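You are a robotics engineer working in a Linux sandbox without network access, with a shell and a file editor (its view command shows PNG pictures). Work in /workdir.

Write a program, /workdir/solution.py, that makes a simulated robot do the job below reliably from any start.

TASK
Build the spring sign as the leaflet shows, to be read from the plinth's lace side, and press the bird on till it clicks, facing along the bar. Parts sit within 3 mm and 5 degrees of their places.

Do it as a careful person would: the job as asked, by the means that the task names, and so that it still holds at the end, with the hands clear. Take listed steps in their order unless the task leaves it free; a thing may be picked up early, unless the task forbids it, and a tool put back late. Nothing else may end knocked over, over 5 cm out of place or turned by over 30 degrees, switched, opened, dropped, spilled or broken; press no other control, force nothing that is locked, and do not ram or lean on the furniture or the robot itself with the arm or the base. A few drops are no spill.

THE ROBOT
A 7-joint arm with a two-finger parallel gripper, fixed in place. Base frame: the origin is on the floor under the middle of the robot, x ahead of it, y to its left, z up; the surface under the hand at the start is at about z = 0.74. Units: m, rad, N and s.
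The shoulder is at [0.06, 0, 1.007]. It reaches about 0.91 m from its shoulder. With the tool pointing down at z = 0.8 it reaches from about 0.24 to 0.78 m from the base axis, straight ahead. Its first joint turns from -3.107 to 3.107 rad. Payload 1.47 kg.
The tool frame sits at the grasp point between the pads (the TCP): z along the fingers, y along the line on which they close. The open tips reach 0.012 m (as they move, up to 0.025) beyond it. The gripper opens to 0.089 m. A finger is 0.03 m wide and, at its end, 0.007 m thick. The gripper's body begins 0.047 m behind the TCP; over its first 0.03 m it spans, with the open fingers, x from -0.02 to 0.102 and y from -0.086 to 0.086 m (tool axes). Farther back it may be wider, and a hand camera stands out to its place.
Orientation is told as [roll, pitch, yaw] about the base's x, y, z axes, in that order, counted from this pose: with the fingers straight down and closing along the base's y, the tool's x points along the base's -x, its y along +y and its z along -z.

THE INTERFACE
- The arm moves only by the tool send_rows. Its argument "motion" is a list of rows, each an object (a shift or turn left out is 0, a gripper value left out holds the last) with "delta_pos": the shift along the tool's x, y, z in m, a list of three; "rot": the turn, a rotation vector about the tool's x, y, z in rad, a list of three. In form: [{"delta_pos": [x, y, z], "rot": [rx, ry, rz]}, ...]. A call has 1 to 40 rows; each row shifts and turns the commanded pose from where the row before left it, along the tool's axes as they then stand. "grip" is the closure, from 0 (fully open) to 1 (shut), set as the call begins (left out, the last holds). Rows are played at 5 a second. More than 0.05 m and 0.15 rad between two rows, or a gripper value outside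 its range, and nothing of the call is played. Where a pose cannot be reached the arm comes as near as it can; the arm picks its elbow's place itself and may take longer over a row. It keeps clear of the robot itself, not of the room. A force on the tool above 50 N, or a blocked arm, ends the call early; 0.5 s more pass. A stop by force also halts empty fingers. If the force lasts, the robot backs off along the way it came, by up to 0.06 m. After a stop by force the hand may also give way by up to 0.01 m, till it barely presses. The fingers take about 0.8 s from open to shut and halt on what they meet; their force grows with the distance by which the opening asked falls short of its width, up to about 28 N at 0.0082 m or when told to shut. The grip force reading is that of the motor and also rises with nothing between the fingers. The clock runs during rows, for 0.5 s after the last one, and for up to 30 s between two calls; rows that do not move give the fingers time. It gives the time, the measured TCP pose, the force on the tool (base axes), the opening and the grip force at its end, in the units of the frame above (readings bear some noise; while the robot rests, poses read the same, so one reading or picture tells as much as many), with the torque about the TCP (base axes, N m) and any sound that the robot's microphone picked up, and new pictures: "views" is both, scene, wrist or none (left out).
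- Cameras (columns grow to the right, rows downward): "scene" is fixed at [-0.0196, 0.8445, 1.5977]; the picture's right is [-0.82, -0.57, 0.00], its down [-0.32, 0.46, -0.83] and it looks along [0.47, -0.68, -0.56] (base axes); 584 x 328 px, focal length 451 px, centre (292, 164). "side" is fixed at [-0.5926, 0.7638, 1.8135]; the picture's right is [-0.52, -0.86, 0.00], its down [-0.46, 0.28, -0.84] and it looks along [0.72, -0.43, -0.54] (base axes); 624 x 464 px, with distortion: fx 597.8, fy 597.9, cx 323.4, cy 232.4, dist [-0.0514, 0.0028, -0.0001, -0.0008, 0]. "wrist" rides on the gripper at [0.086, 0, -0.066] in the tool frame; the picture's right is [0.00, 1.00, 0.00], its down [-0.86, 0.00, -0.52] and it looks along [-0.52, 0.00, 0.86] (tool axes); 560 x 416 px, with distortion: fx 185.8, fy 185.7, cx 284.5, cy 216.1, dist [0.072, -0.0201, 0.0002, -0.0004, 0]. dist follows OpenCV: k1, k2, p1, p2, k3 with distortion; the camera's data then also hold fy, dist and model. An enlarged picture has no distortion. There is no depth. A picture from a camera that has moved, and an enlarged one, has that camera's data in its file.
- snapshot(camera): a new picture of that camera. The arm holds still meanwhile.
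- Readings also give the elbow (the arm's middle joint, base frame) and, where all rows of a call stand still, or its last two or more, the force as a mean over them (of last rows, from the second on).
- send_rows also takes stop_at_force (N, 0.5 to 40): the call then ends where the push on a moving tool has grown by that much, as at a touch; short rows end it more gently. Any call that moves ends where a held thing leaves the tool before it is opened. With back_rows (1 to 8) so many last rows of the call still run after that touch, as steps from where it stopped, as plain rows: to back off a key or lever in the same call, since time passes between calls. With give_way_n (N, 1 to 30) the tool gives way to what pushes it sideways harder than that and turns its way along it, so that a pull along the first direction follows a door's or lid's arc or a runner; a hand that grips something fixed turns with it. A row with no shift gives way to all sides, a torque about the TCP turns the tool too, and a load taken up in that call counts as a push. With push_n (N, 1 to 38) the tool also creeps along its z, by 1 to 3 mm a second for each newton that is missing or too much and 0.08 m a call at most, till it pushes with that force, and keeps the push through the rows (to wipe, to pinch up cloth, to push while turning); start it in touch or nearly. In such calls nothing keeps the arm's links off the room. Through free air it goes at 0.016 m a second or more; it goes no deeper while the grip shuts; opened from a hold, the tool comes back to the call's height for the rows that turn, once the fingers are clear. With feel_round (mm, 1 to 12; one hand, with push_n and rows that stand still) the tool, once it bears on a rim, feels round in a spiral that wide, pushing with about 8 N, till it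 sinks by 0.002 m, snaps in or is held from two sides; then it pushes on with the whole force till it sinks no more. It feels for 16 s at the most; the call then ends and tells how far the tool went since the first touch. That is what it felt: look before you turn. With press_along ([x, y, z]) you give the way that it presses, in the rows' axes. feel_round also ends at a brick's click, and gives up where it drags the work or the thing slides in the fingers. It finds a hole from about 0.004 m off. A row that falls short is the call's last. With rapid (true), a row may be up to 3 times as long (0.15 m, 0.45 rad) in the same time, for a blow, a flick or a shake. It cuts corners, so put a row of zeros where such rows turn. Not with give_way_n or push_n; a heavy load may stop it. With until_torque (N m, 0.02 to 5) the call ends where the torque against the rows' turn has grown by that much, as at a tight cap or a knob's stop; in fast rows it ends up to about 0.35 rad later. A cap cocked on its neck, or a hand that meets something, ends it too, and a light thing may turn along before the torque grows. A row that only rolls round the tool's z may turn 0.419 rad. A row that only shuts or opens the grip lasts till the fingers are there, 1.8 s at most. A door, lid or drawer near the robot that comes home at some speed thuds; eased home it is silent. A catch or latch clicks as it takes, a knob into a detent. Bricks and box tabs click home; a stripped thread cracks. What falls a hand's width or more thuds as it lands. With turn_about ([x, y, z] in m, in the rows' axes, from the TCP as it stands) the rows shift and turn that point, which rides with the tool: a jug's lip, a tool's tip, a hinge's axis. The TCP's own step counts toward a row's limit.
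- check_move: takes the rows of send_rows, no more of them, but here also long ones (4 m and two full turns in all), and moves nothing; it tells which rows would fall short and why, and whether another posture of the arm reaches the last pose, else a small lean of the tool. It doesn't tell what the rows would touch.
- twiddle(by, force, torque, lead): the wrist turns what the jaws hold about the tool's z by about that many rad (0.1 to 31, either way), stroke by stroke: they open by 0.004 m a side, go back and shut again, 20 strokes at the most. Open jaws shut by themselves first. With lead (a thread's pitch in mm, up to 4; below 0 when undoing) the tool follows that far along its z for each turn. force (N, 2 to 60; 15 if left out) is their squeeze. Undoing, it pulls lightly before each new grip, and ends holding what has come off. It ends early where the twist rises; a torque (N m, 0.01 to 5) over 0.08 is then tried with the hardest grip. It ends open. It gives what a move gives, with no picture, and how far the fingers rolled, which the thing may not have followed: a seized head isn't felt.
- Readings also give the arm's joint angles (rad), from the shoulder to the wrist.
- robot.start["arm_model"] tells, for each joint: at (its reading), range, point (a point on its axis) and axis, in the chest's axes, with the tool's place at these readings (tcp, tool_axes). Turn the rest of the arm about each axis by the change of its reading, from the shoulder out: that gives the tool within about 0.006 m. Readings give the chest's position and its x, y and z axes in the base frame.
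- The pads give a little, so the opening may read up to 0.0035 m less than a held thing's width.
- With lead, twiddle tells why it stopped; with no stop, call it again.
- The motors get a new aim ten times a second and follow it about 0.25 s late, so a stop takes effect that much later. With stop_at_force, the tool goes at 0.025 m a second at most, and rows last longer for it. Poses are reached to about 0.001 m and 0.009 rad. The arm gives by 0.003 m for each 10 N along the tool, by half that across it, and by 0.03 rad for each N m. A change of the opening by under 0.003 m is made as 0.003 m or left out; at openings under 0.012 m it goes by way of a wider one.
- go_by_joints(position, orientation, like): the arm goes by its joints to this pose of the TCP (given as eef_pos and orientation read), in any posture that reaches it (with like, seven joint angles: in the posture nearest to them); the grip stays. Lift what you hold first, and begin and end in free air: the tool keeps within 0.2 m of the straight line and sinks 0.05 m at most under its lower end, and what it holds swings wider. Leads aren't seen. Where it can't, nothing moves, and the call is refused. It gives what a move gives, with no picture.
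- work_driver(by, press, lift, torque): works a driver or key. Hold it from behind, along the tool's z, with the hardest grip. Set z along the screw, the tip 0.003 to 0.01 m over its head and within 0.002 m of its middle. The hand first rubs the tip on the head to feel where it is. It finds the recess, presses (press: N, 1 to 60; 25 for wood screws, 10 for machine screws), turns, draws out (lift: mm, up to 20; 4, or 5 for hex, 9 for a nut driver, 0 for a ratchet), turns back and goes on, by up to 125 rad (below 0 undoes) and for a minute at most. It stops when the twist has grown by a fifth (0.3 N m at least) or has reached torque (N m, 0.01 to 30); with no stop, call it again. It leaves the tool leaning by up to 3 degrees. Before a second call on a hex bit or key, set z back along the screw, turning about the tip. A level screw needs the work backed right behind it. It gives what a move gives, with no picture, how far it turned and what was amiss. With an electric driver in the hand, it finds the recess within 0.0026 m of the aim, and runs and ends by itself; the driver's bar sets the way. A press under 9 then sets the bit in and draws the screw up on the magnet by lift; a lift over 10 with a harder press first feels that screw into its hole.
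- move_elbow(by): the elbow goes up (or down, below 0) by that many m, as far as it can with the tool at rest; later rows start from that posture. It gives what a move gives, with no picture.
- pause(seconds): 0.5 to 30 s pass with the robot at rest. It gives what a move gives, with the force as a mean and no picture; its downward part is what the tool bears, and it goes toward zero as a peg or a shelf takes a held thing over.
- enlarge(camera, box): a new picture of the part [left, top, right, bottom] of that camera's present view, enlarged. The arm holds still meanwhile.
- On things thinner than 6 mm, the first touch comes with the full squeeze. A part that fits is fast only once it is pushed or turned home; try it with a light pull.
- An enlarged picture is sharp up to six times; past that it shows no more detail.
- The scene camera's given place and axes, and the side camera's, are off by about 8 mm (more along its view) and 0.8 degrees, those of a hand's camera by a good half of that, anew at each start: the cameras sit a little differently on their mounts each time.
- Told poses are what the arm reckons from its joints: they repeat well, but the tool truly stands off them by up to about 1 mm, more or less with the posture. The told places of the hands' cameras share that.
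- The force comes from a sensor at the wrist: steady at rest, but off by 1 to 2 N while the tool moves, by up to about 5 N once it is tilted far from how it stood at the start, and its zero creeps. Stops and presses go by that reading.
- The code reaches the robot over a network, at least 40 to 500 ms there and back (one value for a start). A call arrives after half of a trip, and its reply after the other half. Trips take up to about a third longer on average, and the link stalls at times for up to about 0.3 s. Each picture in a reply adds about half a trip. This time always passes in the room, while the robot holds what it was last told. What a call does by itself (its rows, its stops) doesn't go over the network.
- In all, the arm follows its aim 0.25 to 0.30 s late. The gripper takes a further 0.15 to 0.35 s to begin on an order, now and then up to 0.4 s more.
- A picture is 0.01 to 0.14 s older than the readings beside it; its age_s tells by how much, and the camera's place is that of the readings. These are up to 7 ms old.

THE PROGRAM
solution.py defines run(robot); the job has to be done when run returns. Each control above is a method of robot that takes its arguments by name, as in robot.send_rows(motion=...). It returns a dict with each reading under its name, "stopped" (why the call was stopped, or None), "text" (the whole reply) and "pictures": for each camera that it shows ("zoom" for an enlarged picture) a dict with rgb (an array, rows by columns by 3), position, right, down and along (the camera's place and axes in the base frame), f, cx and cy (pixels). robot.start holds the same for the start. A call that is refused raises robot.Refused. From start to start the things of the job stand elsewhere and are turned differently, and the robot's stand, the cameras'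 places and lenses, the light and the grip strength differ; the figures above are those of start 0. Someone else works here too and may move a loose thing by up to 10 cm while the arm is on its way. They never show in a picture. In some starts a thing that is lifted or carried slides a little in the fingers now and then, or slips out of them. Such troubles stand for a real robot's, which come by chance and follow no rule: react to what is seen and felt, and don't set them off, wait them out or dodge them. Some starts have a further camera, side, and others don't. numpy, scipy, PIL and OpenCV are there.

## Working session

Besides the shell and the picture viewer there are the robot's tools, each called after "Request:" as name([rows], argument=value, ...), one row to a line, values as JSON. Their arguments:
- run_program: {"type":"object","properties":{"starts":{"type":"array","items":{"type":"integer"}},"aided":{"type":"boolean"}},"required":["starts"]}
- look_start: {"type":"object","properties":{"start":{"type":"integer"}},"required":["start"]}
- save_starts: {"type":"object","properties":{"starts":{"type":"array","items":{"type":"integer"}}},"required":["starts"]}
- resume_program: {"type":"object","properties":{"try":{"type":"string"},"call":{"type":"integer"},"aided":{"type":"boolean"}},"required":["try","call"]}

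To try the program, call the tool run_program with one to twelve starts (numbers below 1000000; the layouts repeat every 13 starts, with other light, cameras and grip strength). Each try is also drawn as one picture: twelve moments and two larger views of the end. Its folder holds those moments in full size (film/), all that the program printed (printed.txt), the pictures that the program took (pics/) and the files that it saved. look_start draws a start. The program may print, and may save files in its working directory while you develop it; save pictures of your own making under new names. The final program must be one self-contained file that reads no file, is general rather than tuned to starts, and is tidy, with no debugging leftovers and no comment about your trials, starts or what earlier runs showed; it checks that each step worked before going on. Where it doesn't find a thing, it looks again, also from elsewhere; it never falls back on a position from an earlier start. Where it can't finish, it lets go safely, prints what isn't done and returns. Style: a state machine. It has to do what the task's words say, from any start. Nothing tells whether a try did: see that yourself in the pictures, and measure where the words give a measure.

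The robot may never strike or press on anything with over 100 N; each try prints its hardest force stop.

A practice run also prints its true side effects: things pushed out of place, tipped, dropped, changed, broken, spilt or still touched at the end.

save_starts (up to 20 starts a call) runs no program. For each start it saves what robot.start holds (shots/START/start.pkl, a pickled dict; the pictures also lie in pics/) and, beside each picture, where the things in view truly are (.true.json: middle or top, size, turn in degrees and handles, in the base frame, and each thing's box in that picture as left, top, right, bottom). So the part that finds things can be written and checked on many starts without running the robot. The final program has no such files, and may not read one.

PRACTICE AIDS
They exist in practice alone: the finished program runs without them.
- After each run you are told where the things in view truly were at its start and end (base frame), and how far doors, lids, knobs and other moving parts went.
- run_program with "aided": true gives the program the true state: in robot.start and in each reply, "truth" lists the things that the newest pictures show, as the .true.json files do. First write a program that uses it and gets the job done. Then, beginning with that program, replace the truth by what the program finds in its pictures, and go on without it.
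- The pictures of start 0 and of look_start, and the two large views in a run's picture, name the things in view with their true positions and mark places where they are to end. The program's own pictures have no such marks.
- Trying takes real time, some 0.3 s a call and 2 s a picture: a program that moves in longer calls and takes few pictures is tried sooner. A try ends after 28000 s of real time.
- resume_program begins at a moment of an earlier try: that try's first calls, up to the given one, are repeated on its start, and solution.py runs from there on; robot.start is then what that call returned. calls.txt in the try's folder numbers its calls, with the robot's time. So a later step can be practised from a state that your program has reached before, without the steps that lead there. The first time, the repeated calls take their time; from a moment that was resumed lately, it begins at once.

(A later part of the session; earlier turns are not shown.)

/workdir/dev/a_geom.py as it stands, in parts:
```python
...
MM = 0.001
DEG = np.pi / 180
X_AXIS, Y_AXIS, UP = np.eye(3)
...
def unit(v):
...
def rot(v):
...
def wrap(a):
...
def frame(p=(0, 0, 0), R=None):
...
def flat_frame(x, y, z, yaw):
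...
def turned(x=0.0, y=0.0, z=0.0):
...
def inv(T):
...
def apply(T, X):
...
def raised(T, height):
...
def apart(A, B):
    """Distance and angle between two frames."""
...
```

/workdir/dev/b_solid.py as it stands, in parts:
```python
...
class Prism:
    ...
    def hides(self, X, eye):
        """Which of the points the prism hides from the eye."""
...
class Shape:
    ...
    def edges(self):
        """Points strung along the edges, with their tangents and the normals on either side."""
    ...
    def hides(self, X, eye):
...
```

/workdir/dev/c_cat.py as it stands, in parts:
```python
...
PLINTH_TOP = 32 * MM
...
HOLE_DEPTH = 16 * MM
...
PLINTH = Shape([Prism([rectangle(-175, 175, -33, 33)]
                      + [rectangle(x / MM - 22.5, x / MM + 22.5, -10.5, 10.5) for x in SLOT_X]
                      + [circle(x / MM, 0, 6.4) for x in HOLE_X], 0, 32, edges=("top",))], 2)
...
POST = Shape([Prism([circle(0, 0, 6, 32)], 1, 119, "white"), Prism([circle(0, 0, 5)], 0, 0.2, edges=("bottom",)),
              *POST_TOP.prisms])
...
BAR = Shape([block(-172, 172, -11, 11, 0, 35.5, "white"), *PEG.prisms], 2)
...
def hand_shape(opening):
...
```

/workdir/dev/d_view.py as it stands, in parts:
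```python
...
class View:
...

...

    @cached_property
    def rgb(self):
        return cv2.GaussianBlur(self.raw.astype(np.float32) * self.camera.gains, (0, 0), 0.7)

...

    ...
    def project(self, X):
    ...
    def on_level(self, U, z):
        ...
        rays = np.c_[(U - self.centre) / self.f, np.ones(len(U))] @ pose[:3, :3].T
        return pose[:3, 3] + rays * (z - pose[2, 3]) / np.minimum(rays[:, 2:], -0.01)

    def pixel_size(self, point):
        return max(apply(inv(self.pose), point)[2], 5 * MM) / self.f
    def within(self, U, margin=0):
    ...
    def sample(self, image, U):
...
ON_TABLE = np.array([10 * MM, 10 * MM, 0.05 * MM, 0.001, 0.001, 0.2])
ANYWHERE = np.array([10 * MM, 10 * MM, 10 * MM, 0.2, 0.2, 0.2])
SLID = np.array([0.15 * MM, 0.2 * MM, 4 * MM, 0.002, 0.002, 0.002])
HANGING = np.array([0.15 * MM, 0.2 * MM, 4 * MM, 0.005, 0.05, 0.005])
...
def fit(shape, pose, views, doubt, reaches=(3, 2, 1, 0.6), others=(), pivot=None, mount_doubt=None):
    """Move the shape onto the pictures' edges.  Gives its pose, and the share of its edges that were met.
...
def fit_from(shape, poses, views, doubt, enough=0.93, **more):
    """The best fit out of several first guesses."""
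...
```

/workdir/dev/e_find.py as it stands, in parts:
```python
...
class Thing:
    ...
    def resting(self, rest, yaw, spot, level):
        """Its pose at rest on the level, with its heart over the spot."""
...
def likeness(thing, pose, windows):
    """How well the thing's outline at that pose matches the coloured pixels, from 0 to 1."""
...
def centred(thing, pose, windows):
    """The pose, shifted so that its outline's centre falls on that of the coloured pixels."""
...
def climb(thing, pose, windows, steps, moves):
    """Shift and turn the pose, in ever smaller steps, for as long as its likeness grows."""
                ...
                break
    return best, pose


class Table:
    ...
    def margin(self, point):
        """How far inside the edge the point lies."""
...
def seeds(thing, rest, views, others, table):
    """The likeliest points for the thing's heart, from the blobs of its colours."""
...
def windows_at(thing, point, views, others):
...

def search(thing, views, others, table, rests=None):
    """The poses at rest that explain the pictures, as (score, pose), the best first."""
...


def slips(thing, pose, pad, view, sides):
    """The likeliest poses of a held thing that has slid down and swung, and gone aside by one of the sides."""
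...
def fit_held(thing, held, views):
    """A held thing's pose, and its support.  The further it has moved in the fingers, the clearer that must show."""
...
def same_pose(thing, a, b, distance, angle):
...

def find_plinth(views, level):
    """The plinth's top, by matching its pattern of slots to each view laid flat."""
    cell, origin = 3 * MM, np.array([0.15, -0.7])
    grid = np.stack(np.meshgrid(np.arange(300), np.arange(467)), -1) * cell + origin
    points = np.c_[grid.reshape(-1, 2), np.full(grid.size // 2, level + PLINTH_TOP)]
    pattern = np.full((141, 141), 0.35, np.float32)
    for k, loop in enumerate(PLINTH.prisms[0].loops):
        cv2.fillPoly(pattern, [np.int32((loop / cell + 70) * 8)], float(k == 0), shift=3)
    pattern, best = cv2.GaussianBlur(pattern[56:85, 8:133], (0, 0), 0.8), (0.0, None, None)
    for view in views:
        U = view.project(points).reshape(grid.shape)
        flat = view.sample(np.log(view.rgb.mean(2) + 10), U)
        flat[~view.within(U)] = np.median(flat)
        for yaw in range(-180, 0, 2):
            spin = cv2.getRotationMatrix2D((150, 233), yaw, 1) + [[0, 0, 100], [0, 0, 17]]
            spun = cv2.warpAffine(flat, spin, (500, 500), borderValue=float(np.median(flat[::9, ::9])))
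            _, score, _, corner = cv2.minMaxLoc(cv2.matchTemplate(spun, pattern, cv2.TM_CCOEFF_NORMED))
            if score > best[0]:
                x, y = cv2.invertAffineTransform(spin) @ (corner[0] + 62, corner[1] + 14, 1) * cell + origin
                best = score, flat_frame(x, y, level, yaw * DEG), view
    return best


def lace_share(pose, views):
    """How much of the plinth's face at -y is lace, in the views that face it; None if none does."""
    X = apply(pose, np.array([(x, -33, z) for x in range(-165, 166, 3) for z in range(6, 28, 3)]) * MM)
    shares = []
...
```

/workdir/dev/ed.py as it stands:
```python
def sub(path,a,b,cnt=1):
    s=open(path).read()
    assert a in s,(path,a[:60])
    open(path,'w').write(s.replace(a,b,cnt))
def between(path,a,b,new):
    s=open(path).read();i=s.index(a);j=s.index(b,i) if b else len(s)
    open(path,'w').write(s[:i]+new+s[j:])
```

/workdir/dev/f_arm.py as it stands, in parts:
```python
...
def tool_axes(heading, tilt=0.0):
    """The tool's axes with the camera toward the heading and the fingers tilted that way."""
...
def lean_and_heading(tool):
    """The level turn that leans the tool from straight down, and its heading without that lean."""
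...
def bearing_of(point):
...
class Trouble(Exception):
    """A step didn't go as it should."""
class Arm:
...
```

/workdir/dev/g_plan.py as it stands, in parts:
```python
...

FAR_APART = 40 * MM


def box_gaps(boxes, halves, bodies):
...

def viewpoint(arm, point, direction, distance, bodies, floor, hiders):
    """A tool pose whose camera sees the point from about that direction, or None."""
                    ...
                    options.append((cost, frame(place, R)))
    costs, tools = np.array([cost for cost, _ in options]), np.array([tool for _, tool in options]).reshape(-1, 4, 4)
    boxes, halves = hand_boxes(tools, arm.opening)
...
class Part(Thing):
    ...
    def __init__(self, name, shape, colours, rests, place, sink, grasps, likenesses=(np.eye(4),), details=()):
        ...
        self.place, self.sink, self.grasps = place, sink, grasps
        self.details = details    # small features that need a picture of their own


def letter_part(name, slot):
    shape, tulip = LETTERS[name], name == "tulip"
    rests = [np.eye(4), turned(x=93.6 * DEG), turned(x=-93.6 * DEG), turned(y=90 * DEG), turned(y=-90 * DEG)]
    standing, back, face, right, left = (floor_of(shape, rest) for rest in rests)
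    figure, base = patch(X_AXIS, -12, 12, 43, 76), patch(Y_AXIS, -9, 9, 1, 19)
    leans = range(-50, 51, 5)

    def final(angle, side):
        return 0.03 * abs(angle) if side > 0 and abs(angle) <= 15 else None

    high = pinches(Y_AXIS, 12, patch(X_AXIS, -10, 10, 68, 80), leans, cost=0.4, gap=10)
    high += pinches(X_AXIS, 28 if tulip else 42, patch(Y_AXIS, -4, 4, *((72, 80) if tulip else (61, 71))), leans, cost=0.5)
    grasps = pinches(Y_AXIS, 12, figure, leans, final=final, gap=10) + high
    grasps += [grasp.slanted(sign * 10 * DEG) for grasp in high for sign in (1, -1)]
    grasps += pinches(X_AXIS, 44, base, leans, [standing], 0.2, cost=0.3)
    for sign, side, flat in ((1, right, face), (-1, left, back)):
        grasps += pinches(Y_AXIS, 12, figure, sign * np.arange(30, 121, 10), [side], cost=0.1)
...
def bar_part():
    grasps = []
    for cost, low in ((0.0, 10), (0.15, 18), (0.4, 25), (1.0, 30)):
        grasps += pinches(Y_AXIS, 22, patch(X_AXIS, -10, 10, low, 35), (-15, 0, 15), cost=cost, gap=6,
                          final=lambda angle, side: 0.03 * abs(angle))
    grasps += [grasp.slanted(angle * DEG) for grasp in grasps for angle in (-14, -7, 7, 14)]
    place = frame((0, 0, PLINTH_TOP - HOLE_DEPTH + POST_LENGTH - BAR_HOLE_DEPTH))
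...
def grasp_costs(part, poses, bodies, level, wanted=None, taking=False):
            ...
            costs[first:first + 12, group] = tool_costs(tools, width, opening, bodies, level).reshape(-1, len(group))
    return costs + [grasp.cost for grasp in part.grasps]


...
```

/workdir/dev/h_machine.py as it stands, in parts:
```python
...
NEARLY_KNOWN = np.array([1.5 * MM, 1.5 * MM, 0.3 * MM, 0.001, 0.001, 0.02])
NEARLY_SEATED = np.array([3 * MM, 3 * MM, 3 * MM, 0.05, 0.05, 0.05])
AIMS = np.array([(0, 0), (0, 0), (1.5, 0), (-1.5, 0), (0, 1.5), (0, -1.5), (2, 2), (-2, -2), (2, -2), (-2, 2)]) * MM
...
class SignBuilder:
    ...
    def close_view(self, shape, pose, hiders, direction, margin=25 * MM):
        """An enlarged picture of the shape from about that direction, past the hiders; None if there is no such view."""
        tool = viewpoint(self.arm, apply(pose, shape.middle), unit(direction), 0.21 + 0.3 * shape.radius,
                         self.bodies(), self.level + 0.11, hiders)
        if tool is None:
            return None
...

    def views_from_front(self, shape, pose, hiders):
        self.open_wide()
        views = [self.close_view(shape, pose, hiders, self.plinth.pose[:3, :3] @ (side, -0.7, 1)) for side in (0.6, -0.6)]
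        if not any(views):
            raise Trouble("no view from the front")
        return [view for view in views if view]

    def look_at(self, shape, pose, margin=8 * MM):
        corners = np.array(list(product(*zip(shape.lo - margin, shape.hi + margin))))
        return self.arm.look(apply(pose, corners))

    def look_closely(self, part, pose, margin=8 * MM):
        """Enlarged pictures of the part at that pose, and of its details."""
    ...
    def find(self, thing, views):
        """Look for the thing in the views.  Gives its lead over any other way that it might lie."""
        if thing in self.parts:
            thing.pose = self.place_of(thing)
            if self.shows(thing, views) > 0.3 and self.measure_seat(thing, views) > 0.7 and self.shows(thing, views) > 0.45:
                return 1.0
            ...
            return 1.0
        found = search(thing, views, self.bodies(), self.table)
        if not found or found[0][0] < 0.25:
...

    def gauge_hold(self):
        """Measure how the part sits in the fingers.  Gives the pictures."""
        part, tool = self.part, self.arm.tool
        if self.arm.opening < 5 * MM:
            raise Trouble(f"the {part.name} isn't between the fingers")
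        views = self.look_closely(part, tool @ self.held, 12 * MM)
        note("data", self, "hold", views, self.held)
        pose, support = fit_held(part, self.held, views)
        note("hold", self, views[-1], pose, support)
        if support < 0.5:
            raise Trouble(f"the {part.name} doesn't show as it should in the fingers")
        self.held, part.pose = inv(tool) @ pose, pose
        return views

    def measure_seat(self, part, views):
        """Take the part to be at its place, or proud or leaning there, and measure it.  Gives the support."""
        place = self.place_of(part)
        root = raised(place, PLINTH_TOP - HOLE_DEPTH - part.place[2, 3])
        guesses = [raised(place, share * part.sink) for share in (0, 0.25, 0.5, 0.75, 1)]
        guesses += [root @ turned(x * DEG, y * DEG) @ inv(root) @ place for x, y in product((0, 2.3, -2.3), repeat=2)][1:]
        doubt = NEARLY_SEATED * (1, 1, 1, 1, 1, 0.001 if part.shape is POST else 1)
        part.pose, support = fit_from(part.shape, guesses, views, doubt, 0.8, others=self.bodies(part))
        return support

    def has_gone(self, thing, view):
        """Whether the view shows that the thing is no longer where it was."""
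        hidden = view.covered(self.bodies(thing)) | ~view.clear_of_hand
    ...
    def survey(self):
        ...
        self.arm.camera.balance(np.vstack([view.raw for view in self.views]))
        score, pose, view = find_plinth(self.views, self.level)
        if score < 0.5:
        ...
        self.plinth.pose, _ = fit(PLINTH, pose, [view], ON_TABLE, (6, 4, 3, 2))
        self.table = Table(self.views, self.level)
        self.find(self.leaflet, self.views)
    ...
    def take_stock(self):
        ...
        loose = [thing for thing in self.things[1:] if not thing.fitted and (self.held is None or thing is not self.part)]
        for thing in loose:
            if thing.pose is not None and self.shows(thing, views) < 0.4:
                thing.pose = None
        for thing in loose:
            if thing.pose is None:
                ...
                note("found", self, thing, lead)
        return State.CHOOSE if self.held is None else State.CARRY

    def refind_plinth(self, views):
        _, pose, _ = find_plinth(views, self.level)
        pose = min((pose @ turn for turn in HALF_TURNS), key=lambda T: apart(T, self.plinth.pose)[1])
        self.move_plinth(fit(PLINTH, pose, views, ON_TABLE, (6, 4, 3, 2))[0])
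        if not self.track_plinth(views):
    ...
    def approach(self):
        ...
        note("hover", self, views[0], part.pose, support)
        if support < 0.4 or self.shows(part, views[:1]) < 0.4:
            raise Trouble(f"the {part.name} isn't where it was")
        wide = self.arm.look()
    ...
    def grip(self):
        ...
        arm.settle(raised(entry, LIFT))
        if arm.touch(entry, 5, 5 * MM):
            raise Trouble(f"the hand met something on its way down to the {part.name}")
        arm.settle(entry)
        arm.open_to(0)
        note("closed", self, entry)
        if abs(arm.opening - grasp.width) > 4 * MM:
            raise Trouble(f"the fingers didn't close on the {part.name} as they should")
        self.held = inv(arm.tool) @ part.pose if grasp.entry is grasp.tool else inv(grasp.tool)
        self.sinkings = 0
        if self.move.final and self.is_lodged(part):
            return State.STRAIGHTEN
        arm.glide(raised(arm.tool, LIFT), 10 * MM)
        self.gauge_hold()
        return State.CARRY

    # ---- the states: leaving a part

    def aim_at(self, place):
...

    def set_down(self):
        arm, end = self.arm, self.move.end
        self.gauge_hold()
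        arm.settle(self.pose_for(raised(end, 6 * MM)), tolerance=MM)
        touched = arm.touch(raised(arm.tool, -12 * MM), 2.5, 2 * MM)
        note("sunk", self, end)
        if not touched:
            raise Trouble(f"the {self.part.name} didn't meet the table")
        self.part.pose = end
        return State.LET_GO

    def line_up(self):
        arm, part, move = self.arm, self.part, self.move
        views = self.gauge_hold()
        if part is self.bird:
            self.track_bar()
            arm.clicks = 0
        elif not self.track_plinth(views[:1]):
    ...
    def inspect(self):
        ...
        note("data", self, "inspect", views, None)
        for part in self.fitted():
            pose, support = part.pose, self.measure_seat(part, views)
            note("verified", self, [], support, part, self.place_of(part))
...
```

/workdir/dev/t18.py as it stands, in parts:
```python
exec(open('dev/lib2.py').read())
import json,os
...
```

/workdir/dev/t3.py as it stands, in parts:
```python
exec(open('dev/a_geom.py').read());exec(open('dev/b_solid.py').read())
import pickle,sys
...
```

```bash
cd /workdir && cp -r dev dev_old3 && cat > dev/e6.py <<'E'
exec(open('dev/ed.py').read())
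F,G,H,D='dev/e_find.py','dev/g_plan.py','dev/h_machine.py','dev/d_view.py'
sub(D,"ANYWHERE = np.array([10 * MM, 10 * MM, 10 * MM, 0.2, 0.2, 0.2])\n","")
# plinth
between(F,'def find_plinth','def lace_share','''def find_plinth(views, level):
    """The plinth's score and pose, by matching its pattern of slots to each view laid flat."""
    cell, origin = 3 * MM, np.array([0.15, -0.7])
    grid = np.stack(np.meshgrid(np.arange(300), np.arange(467)), -1) * cell + origin
    points = np.c_[grid.reshape(-1, 2), np.full(grid.size // 2, level + PLINTH_TOP)]
    pattern = np.full((141, 141), 0.35, np.float32)
    for k, loop in enumerate(PLINTH.prisms[0].loops):
        cv2.fillPoly(pattern, [np.int32((loop / cell + 70) * 8)], float(k == 0), shift=3)
    pattern, found = cv2.GaussianBlur(pattern[56:85, 8:133], (0, 0), 0.8), []
    for view in views:
        U = view.project(points).reshape(grid.shape)
        flat, matches = view.sample(np.log(view.rgb.mean(2) + 10), U), []
        flat[~view.within(U)] = np.median(flat)
        for yaw in range(-180, 0, 2):
            spin = cv2.getRotationMatrix2D((150, 233), yaw, 1) + [[0, 0, 100], [0, 0, 17]]
            spun = cv2.warpAffine(flat, spin, (500, 500), borderValue=float(np.median(flat[::9, ::9])))
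            _, score, _, corner = cv2.minMaxLoc(cv2.matchTemplate(spun, pattern, cv2.TM_CCOEFF_NORMED))
            x, y = cv2.invertAffineTransform(spin) @ (corner[0] + 62, corner[1] + 14, 1) * cell + origin
            matches.append((score, flat_frame(x, y, level, yaw * DEG)))
        score, pose = best_first(matches)[0]
        pose, support = fit(PLINTH, pose, [view], ON_TABLE, (6, 4, 3, 2))
        found.append((score * support, pose))
    return best_first(found)[0]


''')
between(F,'def search(','def slips','''def best_first(entries):
    return sorted(entries, key=lambda entry: -entry[0])


def search(thing, views, others, table, guess=None):
    """The poses at rest that explain the pictures, as (score, pose), the best first.  The guess is tried too."""
    found = []
    for rest in thing.rests:
        spread = np.linalg.norm(apply(rest, thing.shape.corners - thing.heart)[:, :2], axis=1).max()
        count = max(24, int(2 * np.pi * spread / (18 * MM)))
        for seed in seeds(thing, rest, views, others, table):
            windows = windows_at(thing, seed, views, others)
            poses = [centred(thing, thing.resting(rest, 2 * np.pi * k / count, seed, table.level), windows)
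                     for k in range(count)]
            scores = np.array([likeness(thing, pose, windows) for pose in poses])
            peaks = np.flatnonzero((scores >= np.roll(scores, 1)) & (scores >= np.roll(scores, -1)))
            found += [(scores[k], poses[k], spread, windows) for k in peaks
                      if table.margin(apply(poses[k], thing.shape.middle)) > -20 * MM]
    step = max(0.7 * MM, thing.shape.radius / 80)

    def judged(poses):
        pose, support = fit_from(thing.shape, poses, views, ON_TABLE, 0.75, others=others,
                                 reaches=step / MM * np.array([4, 3, 2, 1.2]))
        return support * likeness(thing, pose, windows_at(thing, apply(pose, thing.heart), views, others)), pose

    starts = [climb(thing, pose, windows, step * np.array([4, 2, 1]), np.eye(6)[[0, 1, 5]] * [[1], [1], [1 / spread]])
              for _, pose, spread, windows in best_first(found)[:6]]
    ranked = best_first(judged([pose]) for pose in starts + [guess] * (guess is not None))
    if ranked and thing.shape is BAR:
        ranked[0] = judged([ranked[0][1] @ frame(s * MM * X_AXIS) for s in sorted(range(-96, 97, 8), key=abs)])
    return ranked


''')
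sub(F,"""                break
    return best, pose
""","""                break
    return pose
""")
# viewpoint
between(G,'def viewpoint','    costs, tools =','''def viewpoint(arm, shape, pose, direction, bodies, floor, hiders):
    """A tool pose whose camera sees all of the shape from about that direction, or None."""
    point, distance = apply(pose, shape.middle), 0.21 + 0.3 * shape.radius
    ways = np.array([UP] + [rot((0, 0, a * DEG)) @ rot((0, b * DEG, 0)) @ UP
                            for a in range(0, 360, 20) for b in (15, 30, 45)])
    ways = ways[[not any(hider.hides(apply(inv(at), [point]), apply(inv(at), point + distance * way))[0]
                         for hider, at in hiders) for way in ways]]
    outward, heading, mount = bearing_of(point), lean_and_heading(arm.tool)[1], arm.camera.mount
    corners, options = apply(pose, shape.box_corners()) - point, []
    for turn in np.arange(-120, 121, 30) * DEG:
        for tilt in (0, 0.3, 0.6):
            R = tool_axes(outward + turn, tilt)
            for way in ways:
                x, y, z = -way @ R @ mount[:3, :3]
                if abs(x) < 0.6 * z and -0.7 * z < y < 0.1 * z:
                    place, seen = point + distance * way - R @ mount[:3, 3], (corners - distance * way) @ R @ mount[:3, :3]
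                    cut_off = np.abs(seen[:, :2] / np.maximum(seen[:, 2:], MM) - CLEAR_MIDDLE) - CLEAR_HALF
                    cost = (3 * np.linalg.norm(way - direction) + 0.1 * abs(turn) + 0.3 * abs(x)
                            + 0.15 * abs(wrap(outward + turn - heading)) + 20 * max(abs(place[1]) - 0.45, 0)
                            + 4 * max(cut_off.max(), 0))
                    options.append((cost, frame(place, R)))
''')
sub(G,"FAR_APART = 40 * MM\n","FAR_APART = 40 * MM\nCLEAR_MIDDLE, CLEAR_HALF = (0, -0.33), (1.3, 0.66)    # the wrist picture above the fingers, as slopes\n")
sub('dev/b_solid.py',"""    @cached_property
    def hull(self):""","""    def box_corners(self, margin=0.0):
        return np.array(list(product(*zip(self.lo - margin, self.hi + margin))))

    @cached_property
    def hull(self):""")
# own-part filter
sub(G,"""        self.details = details    # small features that need a picture of their own
""","""        self.details = details    # small features that need a picture of their own

    @lru_cache(None)
    def fouled_grasps(self, up):
        \"\"\"With that direction of the part pointing up, which grasps the open hand can't come down to.\"\"\"
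        X, fouled = self.shape.edges[0][::4], []
        X = np.vstack([X - height * MM * np.array(up) for height in range(0, 61, 10)])
        for grasp in self.grasps:
            hand = hand_shape(grasp.opening)
            off = np.abs(apply(inv(grasp.entry), X)[:, None] - hand.boxes[:, :3, 3]) - hand.halves
            fouled.append(off.max(2).min() < 1.5 * MM)
        return np.array(fouled)

    def distrust(self, grasp):
        \"\"\"Make the grasp, and those much like it, less likely to be chosen again.\"\"\"
        for other in self.grasps:
            distance, angle = apart(other.entry, grasp.entry)
            other.cost += 0.8 * (distance < 10 * MM and angle < 0.15)
""")
sub(G,"""    return costs + [grasp.cost for grasp in part.grasps]
""","""    costs[np.array([part.fouled_grasps(tuple(pose[2, :3].round(1))) for pose in poses], bool).reshape(costs.shape)] = np.inf
    return costs + [grasp.cost for grasp in part.grasps]
""")
between(G,"    for cost, low in ((0.0, 10)","    grasps += [grasp.slanted(angle * DEG)","""    for (cost, low), gap in product(((0.0, 10), (0.15, 18), (0.4, 25), (1.0, 30)), (6, 3.5)):
        grasps += pinches(Y_AXIS, 22, patch(X_AXIS, -10, 10, low, 35), (-15, 0, 15), cost=cost + 0.3 * (gap < 6), gap=gap,
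                          final=lambda angle, side: 0.03 * abs(angle))
""")
# machine
between(H,"        tool = viewpoint(","        if tool is None:","""        tool = viewpoint(self.arm, shape, pose, unit(direction), self.bodies(), self.level + 0.11, hiders)
""")
between(H,"    def views_from_front","    def look_closely",'''    def views_from_front(self, shape, pose, hiders):
        self.open_wide()
        ways = [self.plinth.pose[:3, :3] @ (side, -0.7, 1) for side in (0.6, -0.6)]
        views = [self.close_view(shape, pose, hiders, way) or self.close_view(shape, pose, [], way) for way in ways]
        if not any(views):
            raise Trouble("no view from the front")
        return [view for view in views if view]

    def look_at(self, shape, pose, margin=8 * MM):
        return self.arm.look(apply(pose, shape.box_corners(margin)))

''')
sub(H,"""        if thing in self.parts:
            thing.pose = self.place_of(thing)
""","""        guess = thing.pose
        if thing in self.parts:
            thing.pose = self.place_of(thing)
""")
sub(H,"found = search(thing, views, self.bodies(), self.table)","found = search(thing, views, self.bodies(), self.table, guess)")
between(H,"        score, pose, view = find_plinth","        self.table = Table","""        score, self.plinth.pose = find_plinth(self.views, self.level)
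        if score < 0.3:
            raise Trouble("the plinth doesn't show")
""")
between(H,"        _, pose, _ = find_plinth(views","        self.move_plinth(fit","""        _, pose = find_plinth(views, self.level)
        pose = min((pose @ turn for turn in HALF_TURNS), key=lambda T: apart(T, self.plinth.pose)[1])
""")
E
python3 dev/e6.py && ./build.sh && cat > dev/t19.py <<'E'
exec(open('dev/lib2.py').read())
run=sys.argv[1]
for st in map(int,sys.argv[3:]):
    for kind,call,V,prior,d in records(run,st):
        if kind=='locate':
            b=restore(d,st)
            if b.part.name not in sys.argv[2].split(','): continue
            views=views_of(V,b)
            for g in (prior,None):
                b.part.pose=g;t=time.time();lead=b.find(b.part,views)
                print(st,call,b.part.name,'prior',six(prior),'->',six(b.part.pose) if b.part.pose is not None else None,'%.2f %.1fs'%(lead,time.time()-t))
E
OMP_NUM_THREADS=1 python3 dev/t19.py 018 bar 5 10 0 2 4 7 | cut -c1-200 | head -30
```

```text
5 295 bar prior (714.1 -6.8 740.1 | 0.0 -0.0 93.0) -> (714.8 -6.0 740.1 | 0.1 -0.1 93.1) 0.29 0.6s
5 295 bar prior (714.1 -6.8 740.1 | 0.0 -0.0 93.0) -> (714.8 -6.0 740.1 | 0.0 -0.0 93.1) 0.29 0.9s
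10 261 bar prior (755.8 27.4 741.5 | 0.1 -0.1 101.2) -> (756.0 27.8 741.5 | 0.0 -0.0 101.2) 0.31 0.5s
10 261 bar prior (755.8 27.4 741.5 | 0.1 -0.1 101.2) -> (756.0 27.7 741.5 | -0.0 -0.0 -78.8) 0.30 0.4s
0 27 bar prior (706.0 35.8 740.3 | 0.0 -0.0 -82.6) -> (706.7 35.7 740.3 | -0.0 -0.1 97.4) 0.43 1.1s
0 27 bar prior (706.0 35.8 740.3 | 0.0 -0.0 -82.6) -> (706.7 35.7 740.3 | -0.0 -0.1 97.4) 0.43 1.0s
0 291 bar prior (706.7 35.7 740.3 | -0.0 -0.1 97.4) -> (706.9 35.8 740.3 | -0.0 -0.0 97.4) 0.39 0.6s
0 291 bar prior (706.7 35.7 740.3 | -0.0 -0.1 97.4) -> (706.9 35.8 740.3 | -0.0 -0.0 -82.6) 0.39 0.5s
2 53 bar prior (730.0 90.5 740.2 | -0.0 -0.0 -78.9) -> (730.0 90.1 740.3 | 0.0 -0.1 101.1) 0.41 0.5s
2 53 bar prior (730.0 90.5 740.2 | -0.0 -0.0 -78.9) -> (730.0 90.1 740.3 | 0.0 -0.1 101.1) 0.41 0.5s
4 27 bar prior (701.4 109.9 739.7 | 0.0 0.0 106.8) -> (701.7 109.1 739.8 | 0.1 -0.1 106.8) 0.36 0.6s
4 27 bar prior (701.4 109.9 739.7 | 0.0 0.0 106.8) -> (701.8 109.1 739.7 | 0.1 -0.1 106.8) 0.36 0.5s
7 280 bar prior (698.5 -10.8 740.0 | 0.0 0.0 -78.9) -> (698.9 -10.1 740.1 | -0.0 0.1 -78.9) 0.34 1.0s
7 280 bar prior (698.5 -10.8 740.0 | 0.0 0.0 -78.9) -> (698.9 -10.2 740.1 | -0.1 0.1 -78.9) 0.33 1.7s
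7 296 bar prior (698.7 -11.0 740.1 | 0.0 -0.0 101.1) -> (698.7 -11.2 740.1 | -0.1 0.1 -79.0) 0.54 0.5s
7 296 bar prior (698.7 -11.0 740.1 | 0.0 -0.0 101.1) -> (698.7 -11.2 740.1 | -0.1 0.1 -79.0) 0.54 0.4s
7 316 bar prior (698.7 -11.2 740.1 | 0.0 0.1 101.0) -> (698.4 -11.0 740.1 | 0.1 0.1 101.1) 0.62 0.5s
7 316 bar prior (698.7 -11.2 740.1 | 0.0 0.1 101.0) -> (698.4 -11.0 740.1 | -0.0 0.0 -78.9) 0.61 0.4s
7 336 bar prior (698.4 -11.0 740.1 | -0.0 0.0 -78.9) -> (698.6 -10.9 740.1 | -0.1 0.1 -78.9) 0.58 0.4s
7 336 bar prior (698.4 -11.0 740.1 | -0.0 0.0 -78.9) -> (698.6 -10.9 740.1 | -0.1 0.1 -78.9) 0.58 0.4s
7 357 bar prior (698.6 -10.9 740.1 | -0.0 0.0 -78.9) -> (698.8 -11.1 740.1 | -0.1 0.1 -78.9) 0.56 0.4s
7 357 bar prior (698.6 -10.9 740.1 | -0.0 0.0 -78.9) -> (698.9 -11.1 740.1 | -0.0 0.1 -78.9) 0.56 0.4s
7 377 bar prior (698.9 -11.1 740.1 | -0.0 0.0 -78.9) -> (698.7 -11.0 740.1 | 0.0 0.1 101.1) 0.57 0.4s
7 377 bar prior (698.9 -11.1 740.1 | -0.0 0.0 -78.9) -> (698.7 -11.0 740.1 | 0.0 0.1 101.1) 0.57 0.4s
7 398 bar prior (698.8 -11.0 740.1 | -0.0 0.0 -78.9) -> (698.7 -11.2 740.1 | 0.0 0.1 101.1) 0.60 0.5s
7 398 bar prior (698.8 -11.0 740.1 | -0.0 0.0 -78.9) -> (698.7 -11.2 740.1 | 0.0 0.1 101.1) 0.60 0.4s
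7 418 bar prior (698.7 -11.2 740.1 | 0.0 0.0 101.1) -> (698.8 -10.9 740.1 | -0.1 0.0 -78.9) 0.58 0.5s
7 418 bar prior (698.7 -11.2 740.1 | 0.0 0.0 101.1) -> (698.8 -10.9 740.1 | -0.1 0.0 -78.9) 0.58 0.4s
7 438 bar prior (698.8 -10.9 740.1 | 0.0 0.0 101.1) -> (698.5 -10.7 740.1 | 0.1 0.1 101.1) 0.60 0.4s
7 438 bar prior (698.8 -10.9 740.1 | 0.0 0.0 101.1) -> (698.5 -10.7 740.1 | -0.1 0.0 -78.9) 0.60 0.4s
```

```bash
cd /workdir && cat > dev/e7.py <<'E'
exec(open('dev/ed.py').read())
F,G,H,D='dev/e_find.py','dev/g_plan.py','dev/h_machine.py','dev/d_view.py'
sub(H,"""        if support < 0.4 or self.shows(part, views[:1]) < 0.4:
            raise Trouble""","""        if support < 0.7:
            part.pose = None
            raise Trouble""")
sub(H,"""        if arm.touch(entry, 5, 5 * MM):
            raise""","""        if arm.touch(entry, 5, 5 * MM):
            part.distrust(grasp)
            raise""")
sub(H,"""        if abs(arm.opening - grasp.width) > 4 * MM:
            raise""","""        if abs(arm.opening - grasp.width) > 4 * MM:
            part.distrust(grasp)
            raise""")
sub(H,"""        self.sinkings = 0
        if self.move.final and self.is_lodged(part):
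            return State.STRAIGHTEN
        arm.glide(raised(arm.tool, LIFT), 10 * MM)
        self.gauge_hold()
        return State.CARRY
""","""        self.sinkings = 0
        if self.move.final and self.is_lodged(part):
            return State.STRAIGHTEN
        arm.glide(raised(arm.tool, LIFT), 10 * MM)
        if not self.gauge_hold():
            part.distrust(grasp)
            self.move.end, self.move.final = self.move.start, False
        return State.CARRY
""")
between(H,"    def gauge_hold","    def has_gone",'''    def gauge_hold(self):
        """Measure how the part sits in the fingers.  Gives the pictures, or None if they don't tell."""
        part, tool = self.part, self.arm.tool
        if self.arm.opening < 5 * MM:
            raise Trouble(f"the {part.name} isn't between the fingers")
        views = self.look_closely(part, tool @ self.held, 12 * MM)
        note("data", self, "hold", views, self.held)
        pose, support = fit_held(part, self.held, views)
        note("hold", self, views[-1], pose, support)
        if support < (0.35 if same_pose(part, pose, tool @ self.held, 2 * MM, 0.02) else 0.5):
            return None
        self.held, part.pose = inv(tool) @ pose, pose
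        return views

    def measure_seat(self, part, views):
        """Take the part to be at its place, or proud or leaning there, and measure it.  Gives the support."""
        place = self.place_of(part)
        root = raised(place, PLINTH_TOP - HOLE_DEPTH - part.place[2, 3])
        guesses = [raised(place, share * part.sink) for share in (0, 0.25, 0.5, 0.75, 1)]
        guesses += [root @ turned(x * DEG, y * DEG) @ inv(root) @ place for x, y in product((0, 2.3, -2.3), repeat=2)][1:]
        doubt = NEARLY_SEATED * (1, 1, 1, 1, 1, 0.001 if part.shape is POST else 1)
        part.pose, support = fit_from(part.shape, guesses, views, doubt, 0.8, others=self.bodies(part),
                                      pivot=None if part is self.bird else root)
        return support

''')
sub(H,"NEARLY_SEATED = np.array([3 * MM, 3 * MM, 3 * MM, 0.05, 0.05, 0.05])","NEARLY_SEATED = np.array([2 * MM, 0.5 * MM, 3 * MM, 0.05, 0.05, 0.05])")
sub(H,"""        doubt = NEARLY_SEATED * (1, 1, 1, 1, 1, 0.001 if part.shape is POST else 1)
""","""        doubt = NEARLY_SEATED * (1, 4 if part is self.bird else 1, 1, 1, 1, 0.001 if part.shape is POST else 1)
""")
between(H,"        for thing in loose:\n            if thing.pose is None:","        return State.CHOOSE if self.held",'''        for thing in loose:
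            self.find(thing, views)
            note("found", self, thing, 0)
''')
between(H,"    def set_down","        if part is self.bird:\n            self.track_bar()",'''    def set_down(self):
        arm, end = self.arm, self.move.end
        self.gauge_hold()
        arm.settle(self.pose_for(raised(end, 20 * MM)), tolerance=MM)
        touched = arm.touch(raised(arm.tool, -45 * MM), 2.5, 2.5 * MM)
        note("sunk", self, end)
        if not touched:
            raise Trouble(f"the {self.part.name} didn't meet the table")
        return State.LET_GO

    def line_up(self):
        arm, part, move = self.arm, self.part, self.move
        views = self.gauge_hold()
        if views is None:
            self.plan_aside()
            return State.CARRY
''')
sub(H,"""        for part in self.fitted():
            pose, support""","""        bearers = self.posts * self.bar.fitted + [self.bar] * self.bird.fitted
        for part in [part for part in self.fitted() if part not in bearers]:
            pose, support""")
E
python3 dev/e7.py && ./build.sh && cat > dev/t20.py <<'E'
exec(open('dev/lib2.py').read())
_c=[0]
def note(w,b,*a):
    if w=='cost': _c[0]=a[0]
def show(m): return 'none' if m is None else 'w%d o%d final %s cost %.1f tilt %d>%d end %s'%(m.grasp.width/MM,m.grasp.opening/MM,m.final,_c[0],np.arccos(max(-1,min(1,-(m.start@m.grasp.entry)[2,2])))/DEG,np.arccos(max(-1,min(1,-(m.end@m.grasp.tool)[2,2])))/DEG,six(m.end))
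run=sys.argv[1]
for st in map(int,sys.argv[2:]):
    S=pickle.load(open(f'runs/{run}_start{st}/states.pkl','rb'))
    k=min(c for c,(n,d) in S.items() if n in('LOCATE',))
    b=restore(S[k][1],st);t=time.time()
    print(st,'shift',show(b.plan_room_for_bar()),'%.1fs'%(time.time()-t))
    for p in b.parts:
        t=time.time()
        if p is b.bird: b.bar.pose=b.place_of(b.bar)
        m=plan_move(p,b.place_of(p),b.bodies(p),b.table,b.arm.kinematics)
        print('  ',p.name,show(m),'%.1fs'%(time.time()-t));p.pose=b.place_of(p)
E
OMP_NUM_THREADS=1 python3 dev/t20.py 018 7 4 | cut -c1-200
```

```text
7 shift w22 o29 final False cost 4.3 tilt 0>0 end (727.9 -5.0 740.0 | 0.0 0.0 -78.9) 1.2s
   S w12 o32 final True cost 0.0 tilt 0>0 end (614.2 122.5 756.0 | 0.1 0.0 -79.1) 0.8s
   P w12 o32 final True cost 0.1 tilt 0>0 end (623.3 75.3 756.0 | 0.1 0.0 -79.1) 0.5s
   R w12 o32 final True cost 0.0 tilt 0>0 end (632.5 28.2 756.0 | 0.1 0.0 -79.1) 0.6s
   tulip w12 o32 final True cost 0.0 tilt 0>0 end (641.6 -18.9 755.9 | 0.0 -0.1 100.9) 0.7s
   N w12 o32 final True cost 0.0 tilt 0>0 end (650.7 -66.0 755.9 | 0.1 0.0 -79.1) 0.5s
   G w42 o60 final False cost 4.2 tilt 30>29 end (520.0 420.0 740.0 | 0.0 0.0 0.0) 5.7s
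   left post w12 o30 final True cost 0.2 tilt 4>5 end (607.2 158.8 756.1 | 0.1 0.0 -79.1) 0.9s
   right post w12 o30 final True cost 0.3 tilt 10>9 end (666.8 -149.5 755.8 | 0.1 0.0 -79.1) 0.9s
   bar none 0.4s
   bird w44 o60 final False cost 10.4 tilt 20>19 end (647.9 -303.2 752.9 | 75.9 -75.9 -64.8) 2.4s
4 shift w22 o34 final False cost 1.0 tilt 0>0 end (720.5 115.7 739.7 | 0.0 0.0 106.8) 2.1s
   S w42 o60 final False cost 4.1 tilt 15>14 end (520.0 -120.0 739.7 | -0.0 -0.0 -150.0) 5.8s
   P w12 o32 final True cost 0.0 tilt 0>0 end (624.0 146.4 755.9 | 0.0 -0.0 -78.9) 0.1s
   R w12 o32 final True cost 0.0 tilt 0>0 end (633.2 99.3 755.9 | 0.0 -0.0 -78.9) 0.1s
   tulip w12 o32 final True cost 0.0 tilt 0>0 end (642.4 52.2 755.9 | 0.0 -0.0 -78.9) 0.2s
   N w12 o32 final True cost 0.0 tilt 0>0 end (651.6 5.1 755.9 | 0.0 -0.0 -78.9) 0.1s
   G w12 o32 final True cost 0.0 tilt 0>0 end (660.9 -42.0 755.9 | 0.0 -0.0 -78.9) 0.1s
   left post w12 o30 final True cost 0.2 tilt 0>0 end (607.6 229.9 755.9 | 0.0 -0.0 -78.9) 0.5s
   right post w12 o30 final True cost 0.2 tilt 0>0 end (668.0 -78.3 755.9 | 0.0 -0.0 -78.9) 0.5s
   bar w22 o29 final True cost 3.1 tilt 15>14 end (637.7 75.8 861.9 | -0.0 -0.0 101.1) 0.8s
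   bird w55 o69 final False cost 4.8 tilt 39>59 end (640.0 -236.7 739.7 | 0.0 0.0 90.0) 1.5s
```

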